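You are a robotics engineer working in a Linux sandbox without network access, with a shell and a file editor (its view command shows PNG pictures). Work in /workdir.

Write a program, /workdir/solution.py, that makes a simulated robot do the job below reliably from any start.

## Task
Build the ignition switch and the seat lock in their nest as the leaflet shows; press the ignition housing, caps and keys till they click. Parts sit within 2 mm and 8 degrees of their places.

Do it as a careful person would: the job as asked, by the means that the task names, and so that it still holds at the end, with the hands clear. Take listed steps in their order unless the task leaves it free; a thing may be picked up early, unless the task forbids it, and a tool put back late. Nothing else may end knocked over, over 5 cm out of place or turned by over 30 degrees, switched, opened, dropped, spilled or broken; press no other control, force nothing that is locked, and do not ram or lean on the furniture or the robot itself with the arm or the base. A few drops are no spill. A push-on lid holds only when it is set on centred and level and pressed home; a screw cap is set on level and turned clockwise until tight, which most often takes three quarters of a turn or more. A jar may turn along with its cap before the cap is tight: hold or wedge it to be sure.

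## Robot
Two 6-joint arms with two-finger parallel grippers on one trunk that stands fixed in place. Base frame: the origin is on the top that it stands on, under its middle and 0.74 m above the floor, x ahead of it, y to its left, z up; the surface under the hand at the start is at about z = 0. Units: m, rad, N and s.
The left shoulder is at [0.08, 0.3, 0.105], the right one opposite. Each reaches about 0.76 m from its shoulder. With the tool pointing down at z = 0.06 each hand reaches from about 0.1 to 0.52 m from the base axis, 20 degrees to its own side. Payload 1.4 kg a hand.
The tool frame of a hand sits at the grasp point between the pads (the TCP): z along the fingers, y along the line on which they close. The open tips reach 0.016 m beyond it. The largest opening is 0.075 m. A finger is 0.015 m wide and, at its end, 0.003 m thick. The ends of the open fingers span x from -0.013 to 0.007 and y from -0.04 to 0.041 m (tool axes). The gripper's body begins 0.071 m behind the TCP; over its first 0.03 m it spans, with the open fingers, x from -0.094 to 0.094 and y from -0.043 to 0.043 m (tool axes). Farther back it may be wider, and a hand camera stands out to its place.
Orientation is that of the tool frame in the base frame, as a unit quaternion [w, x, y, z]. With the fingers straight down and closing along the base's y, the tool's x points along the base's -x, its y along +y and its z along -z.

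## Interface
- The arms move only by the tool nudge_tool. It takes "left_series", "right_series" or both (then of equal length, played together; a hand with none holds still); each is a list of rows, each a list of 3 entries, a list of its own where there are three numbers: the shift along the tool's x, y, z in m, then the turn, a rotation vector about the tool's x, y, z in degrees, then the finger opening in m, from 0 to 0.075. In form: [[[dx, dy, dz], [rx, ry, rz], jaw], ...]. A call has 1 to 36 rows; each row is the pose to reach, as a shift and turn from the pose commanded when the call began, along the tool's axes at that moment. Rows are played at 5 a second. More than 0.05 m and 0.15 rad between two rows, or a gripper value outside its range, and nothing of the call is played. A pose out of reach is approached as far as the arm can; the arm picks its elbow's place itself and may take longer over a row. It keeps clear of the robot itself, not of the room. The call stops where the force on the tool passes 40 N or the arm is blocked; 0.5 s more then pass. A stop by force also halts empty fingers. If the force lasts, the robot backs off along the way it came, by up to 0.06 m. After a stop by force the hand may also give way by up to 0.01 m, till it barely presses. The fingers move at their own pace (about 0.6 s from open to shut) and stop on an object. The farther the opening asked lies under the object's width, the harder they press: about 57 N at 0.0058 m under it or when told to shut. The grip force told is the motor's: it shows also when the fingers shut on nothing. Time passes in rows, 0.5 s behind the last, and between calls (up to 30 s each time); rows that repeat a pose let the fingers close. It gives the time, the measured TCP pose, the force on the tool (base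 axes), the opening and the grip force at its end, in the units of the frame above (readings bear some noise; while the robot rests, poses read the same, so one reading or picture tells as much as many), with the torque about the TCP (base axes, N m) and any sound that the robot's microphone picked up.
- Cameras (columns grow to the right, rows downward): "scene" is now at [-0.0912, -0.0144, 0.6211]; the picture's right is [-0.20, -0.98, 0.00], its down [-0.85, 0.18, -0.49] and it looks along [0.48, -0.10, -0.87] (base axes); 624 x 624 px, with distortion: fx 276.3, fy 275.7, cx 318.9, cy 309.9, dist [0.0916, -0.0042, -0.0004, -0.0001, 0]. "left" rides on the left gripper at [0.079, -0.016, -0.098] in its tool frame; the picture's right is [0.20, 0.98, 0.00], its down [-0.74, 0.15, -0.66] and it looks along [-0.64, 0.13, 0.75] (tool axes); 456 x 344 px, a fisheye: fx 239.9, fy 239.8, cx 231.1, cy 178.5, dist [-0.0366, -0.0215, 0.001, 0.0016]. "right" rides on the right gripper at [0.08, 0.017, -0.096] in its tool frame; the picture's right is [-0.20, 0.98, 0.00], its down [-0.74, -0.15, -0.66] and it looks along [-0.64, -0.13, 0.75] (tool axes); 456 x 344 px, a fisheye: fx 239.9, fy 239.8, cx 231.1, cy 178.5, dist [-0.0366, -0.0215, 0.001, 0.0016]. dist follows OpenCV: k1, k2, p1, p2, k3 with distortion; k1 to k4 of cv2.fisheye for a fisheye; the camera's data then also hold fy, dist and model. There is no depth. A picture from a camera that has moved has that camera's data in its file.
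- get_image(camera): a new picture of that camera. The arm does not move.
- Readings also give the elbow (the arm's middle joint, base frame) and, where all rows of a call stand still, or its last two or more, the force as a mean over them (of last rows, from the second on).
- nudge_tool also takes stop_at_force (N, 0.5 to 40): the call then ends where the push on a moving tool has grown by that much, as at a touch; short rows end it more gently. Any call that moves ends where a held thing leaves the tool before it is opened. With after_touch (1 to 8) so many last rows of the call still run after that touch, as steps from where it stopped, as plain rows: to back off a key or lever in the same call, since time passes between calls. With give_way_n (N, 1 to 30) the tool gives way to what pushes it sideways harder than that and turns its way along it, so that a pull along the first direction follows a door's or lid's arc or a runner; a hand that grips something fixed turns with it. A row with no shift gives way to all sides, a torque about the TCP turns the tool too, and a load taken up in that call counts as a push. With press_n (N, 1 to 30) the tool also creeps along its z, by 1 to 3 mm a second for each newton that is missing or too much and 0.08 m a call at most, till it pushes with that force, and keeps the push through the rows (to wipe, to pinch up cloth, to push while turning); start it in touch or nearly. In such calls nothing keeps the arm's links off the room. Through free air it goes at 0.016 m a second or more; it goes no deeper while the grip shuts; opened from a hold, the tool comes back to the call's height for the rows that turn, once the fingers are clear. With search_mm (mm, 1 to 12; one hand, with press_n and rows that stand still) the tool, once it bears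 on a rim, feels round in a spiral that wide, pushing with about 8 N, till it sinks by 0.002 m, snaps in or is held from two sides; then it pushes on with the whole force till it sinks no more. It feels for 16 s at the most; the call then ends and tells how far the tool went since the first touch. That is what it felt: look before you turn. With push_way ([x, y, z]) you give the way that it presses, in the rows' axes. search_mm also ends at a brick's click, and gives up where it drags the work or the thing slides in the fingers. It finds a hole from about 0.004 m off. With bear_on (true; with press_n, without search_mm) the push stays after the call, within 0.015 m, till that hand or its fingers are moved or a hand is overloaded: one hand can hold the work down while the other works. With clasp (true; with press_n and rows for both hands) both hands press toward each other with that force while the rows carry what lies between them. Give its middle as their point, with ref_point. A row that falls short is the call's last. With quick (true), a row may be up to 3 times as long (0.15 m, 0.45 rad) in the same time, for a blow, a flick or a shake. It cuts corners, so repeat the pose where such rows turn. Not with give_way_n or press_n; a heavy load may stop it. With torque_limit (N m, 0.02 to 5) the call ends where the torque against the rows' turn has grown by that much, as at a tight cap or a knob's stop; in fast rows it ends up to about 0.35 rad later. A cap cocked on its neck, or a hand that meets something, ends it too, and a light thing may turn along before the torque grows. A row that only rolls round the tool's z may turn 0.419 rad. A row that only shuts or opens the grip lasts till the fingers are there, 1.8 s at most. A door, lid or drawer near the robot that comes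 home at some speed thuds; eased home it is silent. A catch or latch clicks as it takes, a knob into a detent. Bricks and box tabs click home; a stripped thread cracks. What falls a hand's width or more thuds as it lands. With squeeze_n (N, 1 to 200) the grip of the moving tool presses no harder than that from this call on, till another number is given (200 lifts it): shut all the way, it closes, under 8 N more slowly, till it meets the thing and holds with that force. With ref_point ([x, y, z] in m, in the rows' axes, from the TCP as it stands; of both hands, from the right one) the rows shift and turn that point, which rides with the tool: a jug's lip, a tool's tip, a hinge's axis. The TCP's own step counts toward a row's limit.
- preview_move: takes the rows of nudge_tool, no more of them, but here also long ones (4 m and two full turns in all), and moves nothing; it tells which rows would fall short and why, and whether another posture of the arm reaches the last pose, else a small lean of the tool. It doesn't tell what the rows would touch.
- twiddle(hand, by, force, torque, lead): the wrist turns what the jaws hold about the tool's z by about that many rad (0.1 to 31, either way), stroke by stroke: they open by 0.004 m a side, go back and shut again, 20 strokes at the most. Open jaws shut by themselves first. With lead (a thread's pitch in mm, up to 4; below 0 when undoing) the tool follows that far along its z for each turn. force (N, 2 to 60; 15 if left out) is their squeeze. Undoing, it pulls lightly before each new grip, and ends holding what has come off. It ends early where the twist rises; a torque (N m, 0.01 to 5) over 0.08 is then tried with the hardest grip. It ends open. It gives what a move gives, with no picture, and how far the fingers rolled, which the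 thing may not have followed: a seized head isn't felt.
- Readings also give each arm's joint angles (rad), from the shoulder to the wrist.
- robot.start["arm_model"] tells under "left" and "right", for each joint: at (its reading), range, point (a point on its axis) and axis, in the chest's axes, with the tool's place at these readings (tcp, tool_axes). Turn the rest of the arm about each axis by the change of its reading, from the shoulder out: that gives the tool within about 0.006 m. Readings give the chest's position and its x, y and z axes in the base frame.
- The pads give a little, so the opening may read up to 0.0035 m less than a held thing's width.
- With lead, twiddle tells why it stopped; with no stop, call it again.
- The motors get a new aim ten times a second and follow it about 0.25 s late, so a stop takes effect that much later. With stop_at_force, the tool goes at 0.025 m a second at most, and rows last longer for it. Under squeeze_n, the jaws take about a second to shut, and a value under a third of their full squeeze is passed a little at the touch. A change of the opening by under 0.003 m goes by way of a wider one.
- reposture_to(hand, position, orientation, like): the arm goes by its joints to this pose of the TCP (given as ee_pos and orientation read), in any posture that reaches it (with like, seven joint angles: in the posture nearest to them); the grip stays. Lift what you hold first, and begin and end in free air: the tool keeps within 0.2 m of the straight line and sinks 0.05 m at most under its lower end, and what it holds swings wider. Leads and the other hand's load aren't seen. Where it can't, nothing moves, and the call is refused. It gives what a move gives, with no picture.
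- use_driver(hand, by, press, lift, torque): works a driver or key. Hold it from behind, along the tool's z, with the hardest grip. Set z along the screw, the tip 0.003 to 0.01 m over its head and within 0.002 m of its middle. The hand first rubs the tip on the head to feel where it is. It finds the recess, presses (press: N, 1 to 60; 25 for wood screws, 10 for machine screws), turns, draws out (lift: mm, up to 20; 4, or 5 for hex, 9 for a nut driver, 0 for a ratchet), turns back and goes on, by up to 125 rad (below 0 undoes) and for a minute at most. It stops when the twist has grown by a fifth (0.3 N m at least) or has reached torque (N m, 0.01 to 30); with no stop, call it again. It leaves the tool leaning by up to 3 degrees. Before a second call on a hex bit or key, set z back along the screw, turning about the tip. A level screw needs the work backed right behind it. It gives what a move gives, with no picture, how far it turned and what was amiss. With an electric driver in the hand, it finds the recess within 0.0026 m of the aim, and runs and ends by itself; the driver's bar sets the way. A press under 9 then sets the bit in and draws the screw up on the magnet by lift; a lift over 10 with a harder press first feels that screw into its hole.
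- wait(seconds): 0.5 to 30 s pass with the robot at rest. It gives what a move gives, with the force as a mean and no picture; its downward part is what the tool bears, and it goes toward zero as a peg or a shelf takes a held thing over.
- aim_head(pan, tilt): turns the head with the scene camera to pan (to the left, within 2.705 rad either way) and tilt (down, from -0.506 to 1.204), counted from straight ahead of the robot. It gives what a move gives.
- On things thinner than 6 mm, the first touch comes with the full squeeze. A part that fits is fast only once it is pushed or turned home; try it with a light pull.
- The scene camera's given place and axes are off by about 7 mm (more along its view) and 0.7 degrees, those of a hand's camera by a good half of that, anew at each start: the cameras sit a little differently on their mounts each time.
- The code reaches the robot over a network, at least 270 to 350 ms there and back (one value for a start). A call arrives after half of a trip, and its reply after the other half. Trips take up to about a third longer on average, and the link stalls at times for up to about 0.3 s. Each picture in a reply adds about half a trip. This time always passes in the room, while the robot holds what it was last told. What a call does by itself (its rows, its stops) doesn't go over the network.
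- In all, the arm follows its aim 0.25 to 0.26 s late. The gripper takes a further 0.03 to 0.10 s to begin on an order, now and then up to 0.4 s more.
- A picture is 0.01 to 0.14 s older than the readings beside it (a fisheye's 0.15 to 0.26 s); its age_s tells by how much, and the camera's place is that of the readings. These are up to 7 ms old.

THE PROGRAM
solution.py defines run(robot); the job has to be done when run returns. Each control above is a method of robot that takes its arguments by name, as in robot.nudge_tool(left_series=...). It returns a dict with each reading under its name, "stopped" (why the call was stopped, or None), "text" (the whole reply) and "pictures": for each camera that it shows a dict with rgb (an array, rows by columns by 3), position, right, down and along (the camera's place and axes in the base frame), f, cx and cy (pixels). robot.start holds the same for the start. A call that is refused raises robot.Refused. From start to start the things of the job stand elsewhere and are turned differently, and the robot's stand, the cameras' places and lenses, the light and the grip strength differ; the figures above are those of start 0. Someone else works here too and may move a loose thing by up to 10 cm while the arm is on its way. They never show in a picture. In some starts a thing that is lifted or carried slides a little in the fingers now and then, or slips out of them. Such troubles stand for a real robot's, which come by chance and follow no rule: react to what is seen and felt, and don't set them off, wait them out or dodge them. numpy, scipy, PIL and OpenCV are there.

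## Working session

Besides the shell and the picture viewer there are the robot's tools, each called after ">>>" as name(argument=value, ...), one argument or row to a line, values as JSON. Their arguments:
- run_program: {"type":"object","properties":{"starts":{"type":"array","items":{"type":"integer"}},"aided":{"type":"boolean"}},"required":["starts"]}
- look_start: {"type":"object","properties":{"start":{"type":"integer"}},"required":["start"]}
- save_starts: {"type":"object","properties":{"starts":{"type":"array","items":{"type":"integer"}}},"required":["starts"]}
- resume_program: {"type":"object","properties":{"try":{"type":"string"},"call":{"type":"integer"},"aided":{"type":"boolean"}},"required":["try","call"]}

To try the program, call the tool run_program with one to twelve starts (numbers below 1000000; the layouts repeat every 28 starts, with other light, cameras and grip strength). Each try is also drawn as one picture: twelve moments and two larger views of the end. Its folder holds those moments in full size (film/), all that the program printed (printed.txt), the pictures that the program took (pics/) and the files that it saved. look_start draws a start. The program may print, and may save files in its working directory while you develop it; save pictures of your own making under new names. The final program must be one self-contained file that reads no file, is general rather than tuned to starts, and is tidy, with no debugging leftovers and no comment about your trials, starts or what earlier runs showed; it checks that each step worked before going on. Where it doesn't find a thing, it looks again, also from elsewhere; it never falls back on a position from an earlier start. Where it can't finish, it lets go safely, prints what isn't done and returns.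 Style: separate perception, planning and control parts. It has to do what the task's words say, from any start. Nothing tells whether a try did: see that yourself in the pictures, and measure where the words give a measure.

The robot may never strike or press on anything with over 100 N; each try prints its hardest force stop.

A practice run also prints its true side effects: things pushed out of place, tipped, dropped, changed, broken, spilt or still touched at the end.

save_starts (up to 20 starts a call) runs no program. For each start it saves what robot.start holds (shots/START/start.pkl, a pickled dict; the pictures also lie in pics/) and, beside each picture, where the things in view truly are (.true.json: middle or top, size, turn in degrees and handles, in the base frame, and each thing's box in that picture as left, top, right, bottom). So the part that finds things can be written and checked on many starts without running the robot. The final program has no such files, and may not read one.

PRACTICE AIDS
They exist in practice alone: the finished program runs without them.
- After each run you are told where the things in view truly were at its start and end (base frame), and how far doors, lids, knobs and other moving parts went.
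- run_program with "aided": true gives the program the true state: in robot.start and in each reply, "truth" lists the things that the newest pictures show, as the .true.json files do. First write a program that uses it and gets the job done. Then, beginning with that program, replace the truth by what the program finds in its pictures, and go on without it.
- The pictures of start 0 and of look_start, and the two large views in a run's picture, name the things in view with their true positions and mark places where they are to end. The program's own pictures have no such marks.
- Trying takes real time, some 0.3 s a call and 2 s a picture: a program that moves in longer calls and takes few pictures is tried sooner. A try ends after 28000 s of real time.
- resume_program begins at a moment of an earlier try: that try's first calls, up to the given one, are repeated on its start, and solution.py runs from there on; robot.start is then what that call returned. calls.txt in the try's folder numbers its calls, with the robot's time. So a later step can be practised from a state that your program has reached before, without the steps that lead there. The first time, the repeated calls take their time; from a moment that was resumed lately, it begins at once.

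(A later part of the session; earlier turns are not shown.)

```bash
cd /workdir; cat src/h_planning.py
```

```text
# ======================================================================== planning: the job

# A part is free of what it goes into when it is depth above its home.
Step = namedtuple("Step", "name kind home depth clicks")
IGNITION, SEAT = 32 * MM, -42 * MM
STEPS = [
    Step("contact block", "contact block", shift(0, IGNITION, 6 * MM), 6 * MM, False),
    Step("ignition housing", "ignition housing", shift(0, IGNITION, 20 * MM), 11 * MM, True),
    Step("seat lock housing", "seat housing", shift(0, SEAT, 6 * MM), 6 * MM, False),
    Step("ignition barrel", "barrel", shift(0, IGNITION, 23 * MM), 26 * MM, False),
    Step("seat lock barrel", "barrel", shift(0, SEAT, 9 * MM), 26 * MM, False),
    Step("black cap", "black cap", shift(0, IGNITION, 43 * MM), 12 * MM, True),
    Step("silver cap", "silver cap", shift(0, SEAT, 30 * MM), 11 * MM, True),
    Step("ignition key", "key", shift(0, IGNITION, 30 * MM), 28 * MM, True),
    Step("seat lock key", "key", shift(0, SEAT, 16 * MM), 28 * MM, True),
]


def ways_in(step):
    """Poses of a part on its way down into its home."""
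    return [shift(z=height) @ step.home @ roll for height in np.arange(0, step.depth, 4 * MM) for roll in rolls_of(step.kind)]


def is_home(step, pose):
    """Whether a part that does not click is home at this pose."""
    height = pose[2, 3] - step.home[2, 3]
    askew = abs(wrap(heading(pose[:, 0]), 2 * np.pi / SYMMETRY[step.kind]))
    centred = flat_distance(pose, step.home) < 3 * MM and tilt_of(pose) < 6 * DEG
    return centred and not step.clicks and height < (2.8 if askew < 6 * DEG else 1.2) * MM


HOVER = 45 * MM     # the hand comes down on a part, and leaves it, from this height
SLACK = 12 * MM     # the fingers then stand so much wider than the part


def downward(point, azimuth, lean):
    """A tool pose that points down at the point, leaning so that it looks along the azimuth."""
    return frame(origin=point) @ turn(Z, azimuth) @ turn(Y, np.pi - lean)


def lean_of(tools):
    return np.arctan2(-tools[..., 2, 0], -tools[..., 2, 2])


def low_camera(tools):
    """The cost of leaning so that the hand's camera looks flat along the table."""
    return 1.2 * np.maximum(-tools[:, 2, 0], 0)


# ======================================================================== planning: grips

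# The pads close on a part over this width, in these directions (degrees), round a point (x, 0, z) of it.
# Only the first z is for a part that stands.
Hold = namedtuple("Hold", "width azimuths x zs")
ALL_ROUND = range(0, 360, 15)
HOLDS = {
    "contact block": [Hold(39, (90, 270), -4.5, (11.5, 5)), Hold(30, ALL_ROUND, 0, (11.5, 5))],
    "ignition housing": [Hold(28, ALL_ROUND, 0, (13.5, 17, 7))],
    "seat housing": [Hold(22, ALL_ROUND, 0, (19, 22, 4))],
    "barrel": [Hold(15, ALL_ROUND, 0, (29,))],
    "black cap": [Hold(28, ALL_ROUND, 0, (9, 5))],
    "silver cap": [Hold(24, ALL_ROUND, 0, (9, 5))],
    "key": [Hold(6, (0, 180), 0, (40,)), Hold(22, (90, 270), 0, (41,))],
}

# Tool poses in the part's frame, before the fingers close and after, each with a cost.
Grips = namedtuple("Grips", "width reaches poses costs")


@cache
def finger_points(opening):
    """Points on the fingers' ends, and on their shanks."""
    solids = finger_shape(opening).solids
    return (np.vstack([solid.skin(4 * MM) for solid in solids[2::3]]),
            np.vstack([solid.skin(10 * MM) for solid in solids[0::3] + solids[1::3]]))


@cache
def grips_for(kind, upright):
    """All ways to hold a part.

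    A fallen one is also taken from the side, and with the very tips.  One that stands
    may be taken with the hand canted, so that the pads tip it into line as they close.
    """
    leans, overlaps = (range(-50, 51, 10), (4,)) if upright else (range(-180, 180, 10), (4, 2, 0, -2))
    found = []
    for hold in HOLDS[kind]:
        width, ways = hold.width * MM, []
        tips = finger_points(width + 1.5 * MM)[0]
        cants = (0, -4.5 / hold.width, 4.5 / hold.width) if upright and kind != "key" else (0,)
        for azimuth, lean, overlap, z in product(hold.azimuths, leans, overlaps, hold.zs[:1 if upright else None]):
            middle = downward(np.array([hold.x, 0, z]) * MM, azimuth * DEG, lean * DEG)
            back = shift(-MM, 0, (overlap - 16) * MM)
            if not SHAPES[kind].contains(apply(middle @ back @ shift(z=1.5 * MM), tips)).any():
                cost = 0.2 * (4 - overlap) + 0.5 * (hold is not HOLDS[kind][0]) + 0.5 * (z != hold.zs[0])
                ways += [(middle @ turn(X, cant) @ back, middle @ back, cost + 3 * bool(cant)) for cant in cants]
        found.append(Grips(width, *map(np.array, zip(*ways))))
    return found


# A part in a hand: its width and the fingers' opening on it; its pose in the tool's frame, as taken and as last seen;
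# and the view that shows it as taken.
Load = namedtuple("Load", "arm kind width opening taken held view", defaults=[None])


# ======================================================================== planning: room to move

class Terrain(Grid):
    """The height of whatever stands at a place or near it."""

    MARGINS = (2, 6, 12, 24)    # in cells

    def __init__(self, hulls, edges):
        super().__init__(MM)
        height = np.ones(self.size, np.float32)
        self.fill(height, np.array(list(product((-1, edges[1, 0]), edges[:, 1]))), 0)
        for hull in sorted(hulls, key=lambda hull: hull[:, 2].max()):
            self.fill(height, hull, hull[:, 2].max())
        self.heights = {}
        for before, margin in zip((0, *self.MARGINS), self.MARGINS):
            self.heights[margin] = height = cv2.dilate(height, self.disc(2 * MM), iterations=(margin - before) // 2)

    def room(self, poses, points, margin, floor=0.0):
        """For each pose, by how much the points clear all that lies within the margin below them."""
        rooms = [np.zeros(0)]
        for first in range(0, len(poses), 200):
            some = poses[first:first + 200].astype(np.float32)
            world = some[:, :3, :3] @ points.T.astype(np.float32) + some[:, :3, 3:]
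            rows, columns = (np.clip((world[:, k] - self.low[k]) / self.cell + 0.5, 0, self.size[k] - 1).astype(int)
                             for k in range(2))
            rooms.append((world[:, 2] - np.maximum(self.heights[margin][rows, columns], floor)).min(1))
        return np.concatenate(rooms)


def cheapest_way(nodes, entries, exits, hazard):
    """The way from the first node to the second, each joined only to its own few; and its worst hazard."""
    lengths = np.linalg.norm(nodes[:, None] - nodes, axis=2) + 1e-6
    joined = np.argsort(np.argsort(lengths, axis=1), axis=1) < (8 if len(nodes) > 25 else 25)
    joined[np.ix_(entries, exits)] = True
    first, second = np.nonzero(np.triu(joined | joined.T, 1)[2:]) + np.array([[2], [0]])
    counts = (lengths[first, second] / 0.04).astype(int) + 2
    hazards = hazard(np.vstack([np.linspace(*edge) for edge in zip(nodes[first], nodes[second], counts)]))
    costs, worst = np.zeros((2, *lengths.shape))
    for a, b, along in zip(first, second, np.split(hazards, np.cumsum(counts))):
        costs[a, b], worst[a, b] = lengths[a, b] * (1 + along.mean()), along.max()
    costs[0, entries], costs[1, exits] = lengths[0, entries], lengths[1, exits]
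    before, way = dijkstra(costs, directed=False, indices=1, return_predecessors=True)[1], [0]
    while way[-1] != 1:
        way.append(before[way[-1]])
    return list(nodes[way]), (worst + worst.T)[way[:-1], way[1:]].max()


class Planner:
    """Weighs poses and ways for the tools among the things on the bench."""

    BODY = np.vstack([solid.skin(18 * MM) for solid in SHAPES["gripper"].solids])
    CRAMPED = 2.5   # the cost of a posture so tight that the arm may refuse it
    BARRED = 1000   # the hazard of a collision

    def __init__(self, bench, arms, shunned=(), but=None, caution=1.0):
        self.bench, self.arms, self.shunned, self.caution = bench, arms, shunned, caution
        plates = [hull for hull in mounting(bench.calibration) if hull[:, 2].max() < 0.12]
        self.terrain = Terrain(bench.hulls(but) + plates, bench.edges)

    def free_spots(self):
        """Spots on the mat with room all round."""
        spots = np.array(list(product(np.arange(-0.2, 0.16, 0.05), np.arange(-0.35, 0.36, 0.05))))
        poses, ring = np.array([shift(*spot) for spot in spots]), Cone(None, 0, 1, 35).corners
        return spots[self.terrain.room(poses, ring, 24) >= 0]

    def crowding(self, arm, joints, opening):
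        """The cost of postures that bring an arm close to the robot, to the bench's sides, or to where it was stopped."""
        rods = [rod for other in self.arms if other is not arm for rod in other.chain.rods(other.rest)]
        sideways = apply(arm.calibration.footing(arm.hand), np.array(arm.chain.places(joints)[2:5]))[..., 1]
        right, left = self.bench.edges[:, 1]
        gap = np.minimum(arm.chain.clearance(joints, opening, rods),
                         np.minimum(left - sideways, sideways - right).min(0) - 75 * MM)
        cost = sum((np.maximum(least * MM - gap, 0) / (scale * MM)) ** 2 for least, scale in ((35, 12), (8, 2)))
        return cost + sum(3 * np.exp(-((joints - stop) ** 2).sum(-1) / 0.04) for stop in arm.stops)

    def strain(self, arm, poses, opening, margin):
        """The joint angles for tool poses, and how awkward they are; endlessly so out of reach."""
        joints = arm.calibration.joints_for(poses, arm.stance)
        leeway = np.minimum(joints - arm.chain.low, arm.chain.high - joints).min(-1)
        elbow, roll = joints[..., 2], joints[..., 5]
        strain = 0.15 * roll ** 2 + np.maximum(0.9 - elbow, 0) + 3 * np.maximum(0.2 - leeway, 0)
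        able = (leeway > margin) & (elbow > 0.42)
        strain[able] += self.crowding(arm, joints[able], opening)
        return joints, np.where(able & (strain < 6 * self.CRAMPED), strain, np.inf)

    def effort(self, arm, poses, width, lift=HOVER, travel=0.0, slack=SLACK):
        """The cost of coming down to each tool pose with the fingers round a width; endless where that cannot be."""
        joints, cost = self.strain(arm, poses, width + slack, 0.05 * self.caution)
        if lift:
            lifted = self.strain(arm, shift(z=lift) @ poses, width + slack, 0.025 * self.caution)[1]
            cost = np.maximum(cost, lifted - 1)
        cost += 3 * np.abs(1 + poses[:, 2, 2]) ** 0.75 + 20 * poses[:, 2, 1] ** 2 + low_camera(poses)
        able = np.flatnonzero(np.isfinite(cost))
        cost[able] += travel * np.minimum(np.linalg.norm(joints[able] - arm.stance.joints, axis=1), 0.5)
        for pose in self.shunned:
            unlike = ((poses[able] - pose)[:, :3] / (0.5, 0.5, 0.5, 0.03)) ** 2
            cost[able] += 2 * np.exp(-unlike.sum((1, 2)))
        tips, shanks = finger_points(width + slack)
        tips = np.vstack([tips, finger_points(width)[0]])
        for points, margin, least, price in ((tips, 2, 0.5 * MM, np.inf), (shanks, 6, 3 * MM, np.inf),
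                                             (self.BODY, 12, 4 * MM, np.inf), (tips, 6, 0.5 * MM, 0.5),
                                             (self.BODY, 24, 10 * MM, 1)):
            able = np.flatnonzero(np.isfinite(cost))
            cost[able[self.terrain.room(poses[able], points, margin) < least - 2 * MM * (1 - self.caution)]] += price
        return cost

    def first_possible(self, arm, poses):
        """The first of the poses that the open hand can take, or None."""
        cost = self.effort(arm, np.array(poses), WIDE_OPEN - SLACK, lift=0)
        return next((pose for pose, price in zip(poses, cost) if price < 2 * self.CRAMPED), None)

    def rest_pose(self, arm):
        """Drawn in, and turned as far outward as there is room."""
        side = 1 if arm.hand == "left" else -1
        poses = [shift(*arm.foot[:2]) @ turn(Z, side * angle * DEG) @ downward((radius, 0, 0.12), 0, 0)
                 for angle in range(50, -31, -10) for radius in (0.2, 0.22)]
        roomy = self.terrain.room(np.array(poses), self.BODY, 24) > 0
        return self.first_possible(arm, [pose for pose, fine in zip(poses, roomy) if fine] + poses)

    def calibration_poses(self, arm):
        """Poses that show the nest with all of the arm's joints at various angles."""
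        outward = turn(Z, heading(-arm.foot))
        for azimuth, height, lean, tip in ((0, 110, 8, 0), (40, 85, 0, 5), (-40, 85, 0, -5), (0, 70, -5, 0), (0, 90, 20, 0)):
            pose = self.first_possible(arm, [
                outward @ downward(np.array([ahead, 0, height]) * MM, azimuth * DEG, lean * DEG) @ turn(X, tip * DEG)
                for ahead in range(20, -130, -10)])
            if pose is not None:
                yield pose

    def poses_round(self, spot):
        """An arm, and poses high over a spot from which its camera sees it from several sides."""
        options = []
        for arm in self.arms:
            outward = shift(*spot) @ turn(Z, heading(spot - arm.foot[:2]))
            poses = [self.first_possible(arm, [outward @ turn(Y, -lean * DEG) @ downward(Z * 0.11, side * angle * DEG, 0)
                                               for angle in (100, 80, 60) for lean in (-8, 0, 10, 20, 30, 40)])
                     for side in (-1, 0, 1)]
            options.append((arm, [pose for pose in poses if pose is not None]))
        return max(options, key=lambda option: len(option[1]) - 0.5 * option[0].resting)

    def viewpoint(self, spot):
        """The arm, if there is one, and the pose from which a hand camera best shows a spot."""
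        poses = np.array([downward((*spot, 0), azimuth * DEG, lean * DEG) @ shift(x=aside, z=-back)
                          for azimuth in ALL_ROUND for lean in range(-30, 41, 10)
                          for aside, back in ((0.03, 0.075), (0.04, 0.1), (0.09, 0.11), (-0.03, 0.12))])
        best = np.inf, None, None
        for arm in self.arms:
            eyes = (poses @ arm.calibration.mount(arm.hand))[:, :3, 3]
            cost = self.effort(arm, poses, WIDE_OPEN - SLACK, lift=0, travel=0.5)
            cost[self.terrain.room(poses, finger_points(WIDE_OPEN)[0], 24, 35 * MM) < 10 * MM] = np.inf
            sights = np.tile(np.eye(4), (len(poses), 1, 1))
            sights[:, :3, 2], sights[:, :2, 3] = eyes - (*spot, 0), spot
            cost += 2 * (self.terrain.room(sights, np.outer(np.linspace(0.1, 0.7, 20), Z), 12) < 0)
            cost += 15 * np.linalg.norm(sights[:, :3, 2], axis=1)
            if cost.min() < best[0]:
                best = cost.min(), arm, poses[cost.argmin()]
        return best[1:]

    def shove(self, part):
        """The arm, if there is one, and two poses between which its shut fingers push a part toward the open."""
        corners, centre = apply(part.pose, part.body.shape.corners), apply(part.pose, part.body.shape.centre)
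        own, fingers = Terrain(hulls_of([part.body]), self.bench.edges), np.vstack(finger_points(0))
        best = np.inf, None, None, None
        for angle in ALL_ROUND:
            steps = np.array([frame(origin=apply(turn(Z, angle * DEG), X * length * MM)) for length in range(0, 48, 2)])
            snags = self.terrain.room(steps, corners, 2) < -2 * MM
            if snags[8:].any():
                continue
            hemmed = sum(self.terrain.room(steps[-3:], corners, margin)[0] < -2 * MM for margin in Terrain.MARGINS)
            for azimuth, lean in product(range(angle, angle + 360, 90), (-15, 0, 20, 40)):
                tool = downward(centre, azimuth * DEG, lean * DEG) @ shift(-MM, 0, -16 * MM)
                backs = np.linalg.inv(steps) @ shift(z=centre[2] - MM - apply(tool, fingers)[:, 2].min()) @ tool
                clear = backs[own.room(backs, fingers, 2) > 0]
                if len(clear) and self.terrain.room(steps @ clear[0], fingers, 2).min() > 0.5 * MM:
                    ends = steps[[0, -1]] @ clear[0]
                    for arm in self.arms:
                        cost = self.effort(arm, ends, 0, slack=0).max() + hemmed + 0.3 * (snags.sum() - len(clear))
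                        best = (cost, arm, *ends) if cost < best[0] else best
        return best[1:]

    def raised(self, arm, pose, opening):
        """Joint angles for the pose raised to several heights, leaning outward where it has to."""
        axis, found = unit(np.cross(pose[:3, 3] - arm.foot, Z)), []
        for height in np.unique(np.maximum((0.07, 0.09, 0.11, 0.13, 0.16), pose[2, 3])):
            point = np.append(pose[:2, 3], height)
            poses = np.array([frame(rotation(axis * lean * DEG) @ pose[:3, :3], point) for lean in range(0, 40, 4)])
            joints, strain = self.strain(arm, poses, opening, 0.02)
            best = np.argmin(np.maximum(strain, self.CRAMPED))
            found += [joints[best]] * bool(np.isfinite(strain[best]))
        return found

    def hazard(self, arm, opening, load, joints):
        """For many sets of joint angles, how close the arm comes to things and to the robot."""
        low = [*finger_points(round(opening, 3)), *([apply(load.held, SHAPES[load.kind].corners)] if load else [])]
        room = partial(self.terrain.room, arm.poses_at(joints))
        near = sum(price * ((room(np.vstack(low), margin, 35 * MM) < over) | (room(self.BODY, margin) < over))
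                   for margin, over, price in ((2, 3 * MM, self.BARRED), (12, 8 * MM, 30), (24, 15 * MM, 3)))
        return near + self.crowding(arm, joints, opening) ** 2

    def strewn(self, arm, start, end, count):
        """Postures round the way between two sets of joint angles, with the hand pointing down."""
        random = np.random.default_rng(len(self.shunned))
        shares = random.uniform(size=(count, 3)).repeat([1, 3, 2], axis=1)
        joints = start + shares * (end - start) + random.normal(0, 0.25, shares.shape)
        joints = np.clip(joints, arm.chain.low + 0.05, arm.chain.high - 0.05)
        return joints[(arm.chain.pose(joints)[:, 2, 2] < -0.7) & (joints[:, 2] > 0.42)]

    def path(self, arm, goal, opening, load=None):
        """Rows of joint angles to a tool pose: up, across with room to spare, and down.  None if all ways are barred."""
        here, end = arm.stance.joints, arm.joints_for(goal)
        if flat_distance(arm.pose, goal) < 15 * MM and np.linalg.norm(end - here) < 0.3:
            return arm.rows([here, end])
        hazard = partial(self.hazard, arm, opening, load)
        ups, downs = self.raised(arm, arm.pose, opening) or [here], self.raised(arm, goal, opening) or [end]
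        entries, exits = np.split(2 + np.arange(len(ups) + len(downs)), [len(ups)])
        unavoidable = max(hazard(np.array(ups)).min(), hazard(np.array(downs)).min())
        for count in (0, 150, 500):
            extra = self.strewn(arm, ups[0], downs[0], count)
            extra = extra[hazard(extra) < 3]
            for _ in range(2 if count else 1):      # the second round cuts corners
                way, worst = cheapest_way(np.vstack([here, end, ups, downs, extra]), entries, exits, hazard)
                extra = np.linspace(way[1:-2], way[2:-1], 3, endpoint=False).reshape(-1, 6)[1:]
            if worst < unavoidable + 6:
                break
        return arm.rows(way) if worst < self.BARRED or hazard(np.array(ups)).min() >= self.BARRED else None


# ======================================================================== planning: a part's way home

# Where a part may be let go: in the nest, or on the mat for a new grip.
Place = namedtuple("Place", "pose depth in_nest cost")
Move = namedtuple("Move", "cost arm grips index place")


class Route:
    """Chooses the arm, the grip and the place for a part; by way of the mat if no grip does for both ends."""

    REGRIP = 4              # the cost of letting a part go and taking it anew
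    LEANS = (42, 48)        # how far the hand may lean, in degrees, as it sets a part down on the mat
    NONE = Move(np.inf, None, None, None, None)

    def __init__(self, planner, step):
        self.planner, self.step, self.shape = planner, step, SHAPES[step.kind]

    def takes(self, pose, travel=0.0):
        """For each arm, the grips on a part at this pose with their costs."""
        takes = []
        for arm, grips in product(self.planner.arms, grips_for(self.step.kind, tilt_of(pose) < 8 * DEG)):
            tools, costs = pose @ grips.reaches, np.full(len(grips.poses), np.inf)
            fair = (tools[:, 2, 2] < -0.6) & (np.abs(grips.poses[:, :3, 1] @ pose[2, :3]) < 0.45)
            costs[fair] = grips.costs[fair] + self.planner.effort(arm, tools[fair], grips.width, travel=travel)
            takes.append((arm, grips._replace(costs=costs)))
        return takes

    # ---- straight home

    def homes(self):
        """What does not click may drop the last bit by itself; a barrel can be turned in its bore with a second grip."""
        _, kind, home, depth, clicks = self.step
        period = 360 // SYMMETRY[kind]
        shorts, angles = ((3, 7, 11, 15), ALL_ROUND) if kind == "barrel" else ((0, 2, 4), range(0, 360, period))
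        return [Place(shift(z=short * MM) @ home @ turn(Z, angle * DEG), depth - short * MM, True,
                      short * (0.1 if kind == "barrel" else 0.8) + self.REGRIP * (angle % period > 0))
                for short in shorts[:1 if clicks else None] for angle in angles]

    def direct(self, takes, best=NONE):
        """The cheapest move home, unless there is a better move already."""
        for place, (arm, grips) in product(sorted(self.homes(), key=lambda place: place.cost), takes):
            hopeful = np.flatnonzero(grips.costs + place.cost < best.cost)
            if len(hopeful):
                tools = place.pose @ grips.poses[hopeful]
                costs = grips.costs[hopeful] + place.cost + low_camera(tools)
                costs += self.planner.effort(arm, tools, grips.width, place.depth + 14 * MM)
                if costs.min() < best.cost:
                    best = Move(costs.min(), arm, grips, hopeful[costs.argmin()], place)
        return best

    # ---- by way of the mat

    def setting(self, grips):
        """For grips: the fewest quarter turns from upright at which each sets the part down, and the lean for that."""
        sides = lean_of(grips)
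        quarters = np.digitize(np.abs(sides), (75 * DEG, 145 * DEG) if self.step.kind != "key" else (0,))
        return quarters, sides - np.copysign(quarters * np.pi / 2, sides)

    def toppling(self, quarters, shortfall):
        """The cost of letting a part go while it is short of its attitude by an angle."""
        slender = self.step.kind == "barrel"
        return (shortfall / np.where((quarters == 1) | slender, 8 * DEG, 20 * DEG)) ** 2 + 6 * slender * (quarters != 1)

    def detours(self, grips):
        """For each grip, a cautious guess at the cost of the whole way home by way of the mat."""
        quarters, leans = self.setting(grips.poses)
        shortfall = np.maximum(np.abs(leans) - self.LEANS[0] * DEG, 0)
        return grips.costs + self.toppling(quarters, shortfall) + 3 * self.REGRIP * (1 + quarters)

    def onward(self, pose):
        """What it costs to bring a part home from this pose."""
        takes = self.takes(pose)
        return self.direct(takes, self.NONE._replace(cost=min(self.detours(grips).min() for _, grips in takes))).cost

    def promising(self, takes):
        """A few grips, unlike each other, for a detour."""
        ranked = sorted(((cost, arm, grips, index) for arm, grips in takes
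                         for index, cost in enumerate(self.detours(grips)) if np.isfinite(cost)), key=lambda each: each[0])
        chosen = []
        for _, arm, grips, index in ranked:
            if len(chosen) < 6 and all(np.abs(grips.poses[index] - other.poses[k]).max() > 0.5 for _, other, k in chosen):
                chosen.append((arm, grips, index))
        return chosen

    def stopovers(self, arm, grips, index, spots):
        """A few good places for a grip on the mat, each with the pose in which the part will settle there."""
        grip, ways = grips.poses[index], []
        quarters, wanted = self.setting(grip)
        for lean, azimuth in product({np.clip(wanted, -most * DEG, most * DEG) for most in self.LEANS}, range(0, 360, 30)):
            let_go, settled = (resting(self.shape, frame((downward(X, azimuth * DEG, angle) @ inverse(grip))[:3, :3]), (0, 0))
                               for angle in (lean, wanted))
            cost = self.REGRIP + self.toppling(quarters, wanted - lean)
            ways += [(Place(shift(*spot) @ let_go, 0, False, cost), shift(*spot) @ settled) for spot in spots]
        costs = self.planner.effort(arm, np.array([place.pose for place, _ in ways]) @ grip, grips.width, 14 * MM)
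        costs += [place.cost for place, _ in ways]
        ranked = np.argsort(costs + np.random.default_rng(0).uniform(0, 1.5, len(costs)))
        return [(ways[k][0]._replace(cost=costs[k]), ways[k][1]) for k in ranked[:6] if np.isfinite(costs[k])]

    def detour(self, takes, best=NONE):
        """The cheapest move to the mat, unless there is a better move already."""
        spots = self.planner.free_spots()
        for arm, grips, index in self.promising(takes):
            least = 2 + self.REGRIP * self.setting(grips.poses[index])[0]
            for place, settled in self.stopovers(arm, grips, index, spots):
                cost = grips.costs[index] + place.cost
                if cost + least < best.cost and (cost := cost + self.onward(settled)) < best.cost:
                    best = Move(cost, arm, grips, index, place)
        return best

    # ---- the choice

    def best(self, takes):
        move = self.direct(takes)
        return move if move.cost < 2 * self.REGRIP else self.detour(takes, move)

    def pick(self, part):
        return self.best(self.takes(part.pose, travel=1.0))

    def put(self, load, homeward):
        grip = inverse(load.held)[None]
        takes = [(load.arm, Grips(load.width, grip, grip, np.zeros(1)))]
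        return (self.best(takes) if homeward else self.detour(takes)).place or self.anywhere(load)

    def anywhere(self, load):
        """A place just over the mat for a part that is held so that it cannot be set down; or None."""
        height = max(18 * MM, apply(load.held, self.shape.corners)[:, 2].max())
        tools = np.array([downward((*spot, height), azimuth * DEG, 0)
                          for spot in self.planner.free_spots() for azimuth in range(0, 360, 30)]).reshape(-1, 4, 4)
        costs = self.planner.effort(load.arm, tools, load.width)
        return Place(tools[costs.argmin()] @ load.held, 0, False, costs.min()) if np.isfinite(costs).any() else None
```

```bash
cd /workdir; cat src/c_models.py; cat src/i_control.py
```

```text
BLACK = Paint((-0.21, 0.0), (-0.23, 0.0))
HOLLOW = Paint((-0.24, -0.04), (-0.27, -0.05))
FINGER = Paint((-0.38, 0.0), (-0.41, 0.07))
SLATE = Paint((-0.23, 0.0), (-0.15, 0.09))
CREAM = Paint((0.03, 0.34), (0.41, 0.83))
POCKET = Paint((0.0, 0.3), (-0.13, 0.12))
LABEL = Paint((0.13, 0.44), (0.14, 0.51))
SLOT = Paint((-0.04, 0.22), (0.01, 0.29))
STEEL = Paint((0.0, 0.1), (0.2, 0.35))
ZINC = Paint((0.0, 0.04), (0.1, 0.19))
BORE = Paint((-0.15, 0.0), (-0.2, -0.03))
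GLINT = Paint((-0.08, 0.05), (0.28, 0.3))
CHROME = Paint((-0.06, 0.0), (0.02, 0.25))
GREASED = Paint((-0.17, 0.0), (-0.05, 0.34))
BRASS = Paint((-0.1, 0.6), (0.0, 0.8))
BLUE = Paint((-0.15, -0.44), (-0.08, -0.2))


def finger_shape(opening):
    """Both fingers in the tool's frame."""
    # z, the back and the front along x, the inner and the outer face along y
    sections = [(-66, -50, 7.4, 3.1, 24), (-47.3, -47.2, 7.4, 3.1, 21.9), (-7, -23.7, 7, 0.3, 6.4), (16, -4.7, 7, 0, 3)]
    solids = []
    for side in (1, -1):
        levels = [(z, back, front, *sorted(side * (opening / MM / 2 + y) for y in faces))
                  for z, back, front, *faces in sections]
        solids += [Wedge(FINGER, a, b) for a, b in zip(levels, levels[1:])]
    return Shape(solids)


def screws(level, x, y):
    return [Cone(STEEL, level, level + 1.8, 4.3, 3, x=a * x, y=b * y) for a, b in product((-1, 1), repeat=2)]


def nest_shape():
    return Shape([
        block(SLATE, 0, 6.1, 42.2, 88.2), block(CREAM, 6.1, 12, 30, 70),
        block(LABEL, 6.1, 6.25, 4.9, 23.4, x=-36.1, y=32), block(LABEL, 6.1, 6.25, 4.9, 17.2, x=-36.1, y=-42),
        Cone(POCKET, 6.15, 12.01, 15.5, y=32, cut=True), block(POCKET, 6.15, 12.01, 12.3, 6.6, x=-12.3, y=32, cut=True),
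        Cone(POCKET, 6.15, 12.01, 11.5, y=-42, cut=True), block(POCKET, 6.15, 12.01, 8.8, 4.6, x=8.8, y=-42, cut=True),
        Cone(STEEL, 12, 29.7, 2.3, y=10), Cone(STEEL, 12, 29.7, 2.3, y=54), *screws(6.1, 35.2, 81.2)])


def rack_solids(height):
    return [block(SLATE, 0, 3, 17.2, 53.1), block(CREAM, 3, height, 17.1, 38.2)] + screws(3, 10, 46.2)


def bevelled(paint, edge, z0, z1, radius, bevel):
    """A cylinder whose upper edge is broken."""
    return [Cone(paint, z0, z1 - bevel, radius), Cone(edge, z1 - bevel, z1 - 0.02, radius, radius - bevel),
            Cone(paint, z1 - 1, z1, radius - bevel - 0.02)]


def housing_solids(radius, shoulder, neck):
    return bevelled(ZINC, GLINT, 0, shoulder, radius, 0.8) + bevelled(ZINC, GLINT, shoulder, 29, neck, 0.7) + [
        Cone(BORE, 2, 29, 7, cut=True), Cone(GLINT, 27.5, 29.01, 7, 7.75, cut=True)]


def ear_solids(z0, z1, reach, radius, hole):
    return [block(ZINC, z0, z1 - 0.01, radius, reach)] + [
        solid for y in (-reach, reach)
        for solid in (Cone(ZINC, z0, z1, radius, y=y), Cone(HOLLOW, z0 - 0.1, z1 + 0.1, hole, y=y, cut=True))]


def cap_solids(paint, edge, radius, height, hole):
    return bevelled(paint, edge, 0, height, radius, 0.9) + [
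        Cone(HOLLOW, -0.1, height - 3, radius - 2.6, cut=True), Cone(paint, height - 3.1, height, hole, cut=True),
        Cone(edge, height - 0.5, height + 0.01, hole, hole + 0.5, cut=True)]


def key_solids(y=0, foot=0):
    # z, half the width, half the thickness
    blade = (0, 0.8, 1), (4, 3.5, 1), (28.4, 3.5, 1)
    bow = (28.4, 8.2, 2.5), (32.3, 11.1, 2.8), (48.5, 11.1, 2.8), (50.6, 8.6, 2.5)
    solids = []
    for paint, sections in ((STEEL, blade), (BLACK, bow)):
        levels = [(foot + z, -wide, wide, y - thick, y + thick) for z, wide, thick in sections]
        solids += [Wedge(paint, a, b) for a, b in zip(levels, levels[1:])]
    return solids


# Each part stands on z = 0 round its own z axis, and is turned as it is to sit in the nest.
SHAPES = {
    "nest": nest_shape(),
    "key holder": Shape(rack_solids(33.5) + [block(POCKET, 6, 34, 4.3, 1.3, y=y, cut=True) for y in (-21, 21)]),
    "full key holder": Shape(rack_solids(33.5) + key_solids(-21, 5.7) + key_solids(21, 5.7)),
    "barrel stand": Shape(rack_solids(18.6) + [Cone(POCKET, 3, 19, 6.9, y=y, cut=True) for y in (-21, 21)]),
    "contact block": Shape([Cone(BLACK, 0, 14, 15), block(BLACK, 0, 14.05, 12, 6, x=-12),
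                            Cone(CREAM, 14, 19, 10), block(SLOT, 15.5, 20, 2.2, 4.3, cut=True)]
                           + [block(BRASS, 3.5, 10.5, 0.3, 1.5, x=-24, y=y) for y in (-2.9, 2.9)]),
    "ignition housing": Shape(housing_solids(14.05, 22, 10.7) + ear_solids(0, 5, 22, 7.3, 3.35)),
    "seat housing": Shape(housing_solids(11, 23, 9.25) + ear_solids(9.4, 11.9, 15.4, 5.35, 2.6)
                          + [block(ZINC, 0, 12.2, 4.5, 4, x=12.5)]),
    "barrel": Shape([block(GREASED, 0, 3, 1.5, 4), Cone(GREASED, 3, 29.4, 6.2), Cone(BLUE, 29.4, 32.4, 7.5),
                     Cone(GREASED, 32.4, 34, 6.7), block(HOLLOW, 28, 35, 4, 1.27, cut=True)]),
    "black cap": Shape(cap_solids(BLACK, BLACK, 14.1, 16, 5.85)),
    "silver cap": Shape(cap_solids(CHROME, GLINT, 12.1, 15, 5.45)),
    "key": Shape(key_solids()),
    "leaflet": Shape([block(LABEL, 0, 13.5 * step, 97 - 3.9 * step, 212, x=90 + 3.9 * step) for step in range(1, 21)]),
    "gripper": Shape([block(FINGER, -101, -71, 47, 65, x=-47), block(FINGER, -125, -71, 50, 43, x=50),
                      block(FINGER, -250, -101, 45, 45, x=-44)]),
}


# ======================================================================== control: the robot

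class Trouble(Exception):
    """A step did not go as it should."""


class Arm:
    """Moves one tool to poses in the world, making up for the friction in its joints."""

    BAND = np.array([4.5, 11, 11, 8, 7, 7.5]) * 1e-3    # how far a joint trails its aim
    PLAY = 0.003                                        # the turn that takes up a joint's play
    ROW = np.array([35 * MM, 0.12])                     # the longest step between two rows

    def __init__(self, rig, chain):
        self.rig, self.calibration, self.chain, self.hand = rig, rig.calibration, chain, chain.hand
        self.stance = Stance(self.hand, chain.read(rig.reply), np.zeros(6))
        self.rest = self.stance.joints
        self.commanded = read_pose(rig.reply, self.hand)
        self.trim = np.zeros(6)
        self.jaw = min(self.opening, WIDE_OPEN)
        self.trail, self.stops = [], []     # joint angles that it has gone through, and at which it was stopped

    @property
    def pose(self):
        return self.calibration.tool(self.stance)

    @property
    def foot(self):
        return apply(self.calibration.footing(self.hand), self.chain.points[0]) * (1, 1, 0)

    @property
    def opening(self):
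        return max(0.0, self.rig.reply[f"{self.hand}_opening"])

    @property
    def resting(self):
        return np.abs(self.stance.joints - self.rest).max() < 0.05

    def poses_at(self, rows):
        return self.calibration.footing(self.hand) @ self.chain.pose(rows + self.calibration.joint_errors(self.stance))

    def hulls(self, joints, margin=0):
        return [apply(self.calibration.stand, hull) for hull in self.chain.hulls(joints, margin)]

    def joints_for(self, pose):
        joints = self.calibration.joints_for(pose, self.stance)
        if not np.isfinite(joints).all():
            raise Trouble(f"the {self.hand} arm cannot reach its aim")
        return joints

    def rows(self, waypoints, pace=1.0):
        """Joint angles that lead straight from each waypoint to the next, and linger there."""
        rows = []
        for start, goal in zip(waypoints, waypoints[1:]):
            poses = self.chain.pose(np.linspace(start, goal, 7))
            steps = np.array([untwist(inverse(a) @ b) for a, b in zip(poses, poses[1:])])
            length = (6 * np.linalg.norm(steps.reshape(-1, 2, 3), axis=2) / self.ROW).max() / pace
            if length > 0.01:
                rows += list(np.linspace(start, goal, int(length) + 2)[1:]) + [goal]
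        return rows or waypoints[-1:]

    def note(self, reply):
        joints = self.chain.read(reply)
        sides = np.clip(self.stance.sides + (joints - self.stance.joints) / self.PLAY, -1, 1)
        self.stance = Stance(self.hand, joints, sides)

    def play(self, aims, jaw=None, **options):
        """Sends the tool through poses of the base frame.  Only a call that presses may be stopped."""
        self.jaw = self.jaw if jaw is None else min(jaw, WIDE_OPEN)
        aims = [pose for a, b in zip([self.commanded] + aims, aims) for pose in between(a, b, 45 * MM, 0.14)]
        for first in range(0, len(aims), 36):
            batch = aims[first:first + 36]
            steps = [untwist(inverse(self.commanded) @ aim) for aim in batch]
            rows = [[list(step[:3]), list(step[3:] / DEG), self.jaw] for step in steps]
            reply = self.rig.call("nudge_tool", **{f"{self.hand}_series": rows}, **options)
            self.commanded = batch[-1]
            short = any("out of reach" in name for name in reply)
            if reply["stopped"] or short:
                self.commanded, self.trim = read_pose(reply, self.hand), np.zeros(6)
                if "press_n" not in options:
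                    raise Trouble(reply["stopped"] or f"the {self.hand} arm fell short")
        return reply

    def drive(self, path, jaw=None):
        """Goes through rows of joint angles, each joint's aim running ahead by its friction."""
        aim = self.chain.solve(self.commanded)
        aim = np.where(np.isfinite(aim), aim, self.stance.joints) - self.trim
        last, sides, aims = self.stance.joints.copy(), self.stance.sides.copy(), []
        for joints in path:
            moving = np.abs(joints - last) > 0.0015
            aim = np.where(moving, joints + np.sign(joints - last) * self.BAND, aim)
            sides = np.where(moving, np.clip(sides + (joints - last) / self.PLAY, -1, 1), sides)
            last = np.where(moving, joints, last)
            aims.append(self.chain.pose(np.clip(aim + self.trim, self.chain.low, self.chain.high)))
        self.play(aims, jaw)
        self.stance = self.stance._replace(sides=sides)

    def follow(self, path, jaw=None):
        """Goes through rows of joint angles; where it is stopped, it goes a little way back as it came."""
        self.trail.append(self.stance.joints)
        try:
            self.drive(path, jaw)
            self.trail += path
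        except Trouble:
            self.stops.append(self.stance.joints)
            self.trail += path[:np.linalg.norm(np.array(path) - self.stance.joints, axis=1).argmin()]
            self.retrace()
            raise

    def retrace(self):
        back, here = [], self.stance.joints
        while self.trail and all(np.abs(joints - here).max() < 0.15 for joints in back):
            joints = self.trail.pop()
            if self.chain.pose(joints)[2, 3] > min(self.chain.pose(here)[2, 3], 0.08) - 3 * MM:
                back.append(joints)
        if back and np.abs(back[-1] - here).max() < 0.6:
            self.drive(back)

    def line(self, pose, step):
        """Goes straight to a pose, by this much a row."""
        path = [self.joints_for(stop) for stop in between(self.pose, pose, step, self.ROW[1])]
        self.follow(path + path[-1:])

    def rise(self, height):
        """Goes straight up by the height, or as far as the arm reaches."""
        for share in (1, 0.8, 0.6, 0.4, 0.2):
            goal = shift(z=height * share) @ self.pose
            joints = self.calibration.joints_for(goal, self.stance)
            if ((joints > self.chain.low) & (joints < self.chain.high)).all() and joints[2] > 0.3:
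                return self.line(goal, 12 * MM)

    def miss(self, pose, point):
        """How far the tool is from a pose, judged at one of its points; height and turn count less."""
        offset = apply(self.pose, point) - apply(pose, point)
        askew = np.linalg.norm(rotvec(self.pose[:3, :3].T @ pose[:3, :3]))
        return max(np.linalg.norm(offset * (1, 1, 0.5)), askew / 25)

    def settle(self, pose, point, tolerance, tries):
        """Comes down to a pose from just above it, until it misses by less than the tolerance."""
        for _ in range(tries):
            goal = self.joints_for(pose)
            back = self.joints_for(shift(z=8 * MM) @ pose) - goal
            back[[0, 4, 5]] = 0
            back = np.where(back < 0, -1, 1) * np.maximum(np.abs(back), 0.008)
            self.follow(self.rows([self.stance.joints, goal + back]) + [goal + back / 2, goal, goal])
            self.trim += 0.5 * np.clip(goal - self.stance.joints, -0.02, 0.02)
            if self.miss(pose, point) < tolerance:
                break

    def press(self, force, rows, **options):
        """Presses straight down."""
        down = self.commanded[:3, :3].T @ self.calibration.footing(self.hand)[:3, :3].T @ -Z
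        self.play([self.commanded] * rows, press_n=force, push_way=list(down), **options)

    def relax(self):
        """Takes the aim back to where the tool is, so that it no longer presses."""
        reply = self.rig.reply
        self.rig.call("reposture_to", hand=self.hand, position=list(reply[f"{self.hand}_ee_pos"]),
                      orientation=list(reply[f"{self.hand}_orientation"]), like=list(reply[f"{self.hand}_joint angles"]))
        self.commanded, self.trim = read_pose(reply, self.hand), np.zeros(6)

    def set_jaw(self, opening):
        self.play([self.commanded] * 2, opening)


class Rig:
    """The robot: its latest readings, its arms and its cameras."""

    def __init__(self, robot):
        self.robot, self.reply = robot, robot.start
        chains = {hand: Chain(robot.start, hand) for hand in HANDS}
        mounts = {hand: inverse(read_pose(robot.start, hand)) @ View(robot.start["pictures"][hand]).pose for hand in HANDS}
        self.calibration = Calibration(chains, mounts, np.eye(4))
        self.arms = [Arm(self, chains[hand]) for hand in HANDS]
        self.clicks = 0     # how many parts were heard to click in, less those that came out again

    def call(self, name, **arguments):
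        try:
            self.reply = getattr(self.robot, name)(**arguments)
        except self.robot.Refused as refusal:
            raise Trouble(f"{name} was refused: {refusal}") from refusal
        heard = self.reply.get("heard") or ""
        self.clicks += ("snap" in heard) - ("pop" in heard)
        for arm in self.arms:
            arm.note(self.reply)
        return self.reply

    def picture(self, camera):
        return self.robot.get_image(camera=camera)["pictures"][camera]

    def hulls(self, but=None):
        """What of the robot may show in a picture."""
        arms = [hull for arm in self.arms if arm is not but for hull in arm.hulls(arm.stance.joints, 15)]
        return mounting(self.calibration, 12) + arms

    def scene_view(self, picture):
        view = View(picture)
        view.pose, view.robot = self.calibration.stand @ view.pose, self.hulls()
        return view

    def hand_view(self, arm):
        view = View(self.picture(arm.hand))
        view.stance, view.opening = arm.stance, arm.opening
        self.calibration.place(view)
        view.robot = self.hulls(but=arm) + hulls_of(view.fingers)
        return view
```

```bash
cd /workdir; grep -n "def \|^class " src/g_bench.py
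```

```text
15:def spreads(*numbers):
20:def lowest(shape, pose):
24:def resting(shape, attitude, spot):
30:def rolls_of(kind):
36:def lying(kind):
52:def attitudes(kind, fallen):
62:def along_ray(view, shape, pose, height=0.0):
69:def uppers(kind):
75:def levelled(kind, pose):
82:def covariance_about(pivot, spread, pose):
88:def keyway(view, pose):
109:def is_grazing(view, pose):
114:def is_mirroring(view, kind, pose):
124:def fit_part(view, kind, pose, pivot, spread, hiding, backdrop=(), start=None, across=(40, 80)):
128:    def fit(pose, start, across):
143:def judge_among(view, bodies, hiding, backdrop=()):
149:def best_turned(view, kind, pose, hiding, backdrop=(), margin=0.0):
163:def upended(shape, pose):
167:def end_evidence(view, body, hiding):
179:    def unexplained(pose):
187:def fit_on_mat(view, kind, pose, hiding, across):
193:    def fit(pose, across):
203:def stays_put(before, view, body, hiding):
209:    def pattern(image, move):
217:def classify(view, spot, candidates, hiding):
246:class Discrepancy:
251:    def __init__(self, view, points, bodies):
269:    def cells(self, points):
272:    def strangeness(self, points):
279:    def agreement(self, shape, pose, moves, softness):
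293:def strange_points(discrepancies, points):
304:def tumbled(kind, point):
312:def slid_jointly(discrepancies, shape, poses, reach):
324:def fit_jointly(fitters, shape, pose, rounds):
337:def room_for(shape, pose, bodies):
344:def is_borne(shape, pose, bodies):
350:def merit(shape, bodies, match):
354:def refine_starts(views, kind, starts, bodies):
367:def search_round(views, kind, spot, bodies, likely):
373:    def best_of(poses, count):
392:class Part:
395:    def __init__(self, matches, hemmed=False, fixture=None):
401:    def pose(self):
405:    def pose(self, pose):
409:    def score(self):
413:    def body(self):
417:    def spot(self):
421:class Bench:
427:    def __init__(self, calibration):
445:    def bodies(self, but=None):
448:    def near(self, pose, but=None):
452:    def hulls(self, but=None):
455:    def assigned(self):
468:    def complete(self):
472:    def next_spot(self, start):
479:        def remoteness(spot):
484:    def parts_of(self, kind):
487:    def add_part(self, kind, pose, fixture):
490:    def add_built(self, kind, pose):
494:    def expect(self, kind, spot):
502:    def forget(self, part):
508:    def dismiss(self, spot):
512:    def start_afresh(self):
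518:    def unswept_spot(self, start, level):
532:    def landmark_near(self, spot, reach):
537:    def suspect_everything(self, hint):
541:    def next_suspect(self):
551:    def find_fixture(overview, name, known):
560:    def find_nest(cls, view):
565:    def survey(self, view):
589:    def note_spots(self, view, middle, radius):
599:    def in_clear_view(self, view, spot):
604:    def examine(self, view, spot):
618:    def confirm_end(self, view, part):
628:    def look_round(self, view, spot):
635:    def review(self, view, part):
651:    def pinpoint(self, view, part):
675:    def locate(self, views, kind, spot, likely):
691:    def sight_fingers(self, view):
703:    def sight_fixture(self, view, name, hiding=()):
730:    def fit_held(self, view, kind, held, spread, start=None):
736:    def as_taken(self, view, load):
741:    def in_hand(self, view, load):
764:    def in_nest(self, view, kind, pose):
```

```bash
cd /workdir; cat dev/tr.sh dev/dl.sh; cat dev/dropstub.py; cat solution.py; ls runs | tail -8
```

```text
#!/bin/bash
# tr.sh runnumber : troubles of all starts
for r in /workdir/runs/$1_*; do echo "# ${r##*start}"; grep -h '!!\|SLID\|STOPOVER\|HOOK\|pop\|DROP\|Error\|^END' $r/dbg.txt | sed 's/; trying again//; s/; the commanded pose is now the measured one//; s/\.0\b//g; s/  */ /g' | cut -c1-${2:-140}; done
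#!/bin/bash
# dl.sh run from to [width]
awk "/$2/,/${3:-^END}/" /workdir/runs/$1/dbg.txt | grep -v 'sight\|look at' | sed 's/; the commanded pose is now the measured one//; s/; trying again//; s/  */ /g; s/\[ /[/g; s/the \(right\|left\) tool went since the first touch/went/' | cut -c1-${4:-150}
import sys
chance,seed=float(sys.argv[1]),int(sys.argv[2]); only=sys.argv[3].split(',') if len(sys.argv)>3 and sys.argv[3] else None; span=eval(sys.argv[4]) if len(sys.argv)>4 else (2,50)
open('/workdir/solution.py','w').write(f'''import sys; sys.path.insert(0,'/workdir/dev')
import w, numpy as np
def run(robot):
    w.G.rng=np.random.default_rng([{seed},int(abs(robot.start['left_ee_pos'][2])*1e4+abs(robot.start['right_ee_pos'][2])*1e8)]); w.G.chance={chance}; w.G.only={only}; w.G.span={span}; {sys.argv[5] if len(sys.argv)>5 else ""}
    w.run(robot)
''')
import sys; sys.path.insert(0,'/workdir/dev')
import w, numpy as np
def run(robot):
    w.G.rng=np.random.default_rng([4,int(abs(robot.start['left_ee_pos'][2])*1e4+abs(robot.start['right_ee_pos'][2])*1e8)]); w.G.chance=0.0; w.G.only=None; w.G.span=(5, 50); w.G.tumble=("key","barrel","contact block"); w.G.allow=600
    w.run(robot)
034_start1051
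034_start1053
034_start1054
034_start1056
035_start1051
035_start1053
035_start1056
035_start1057
```

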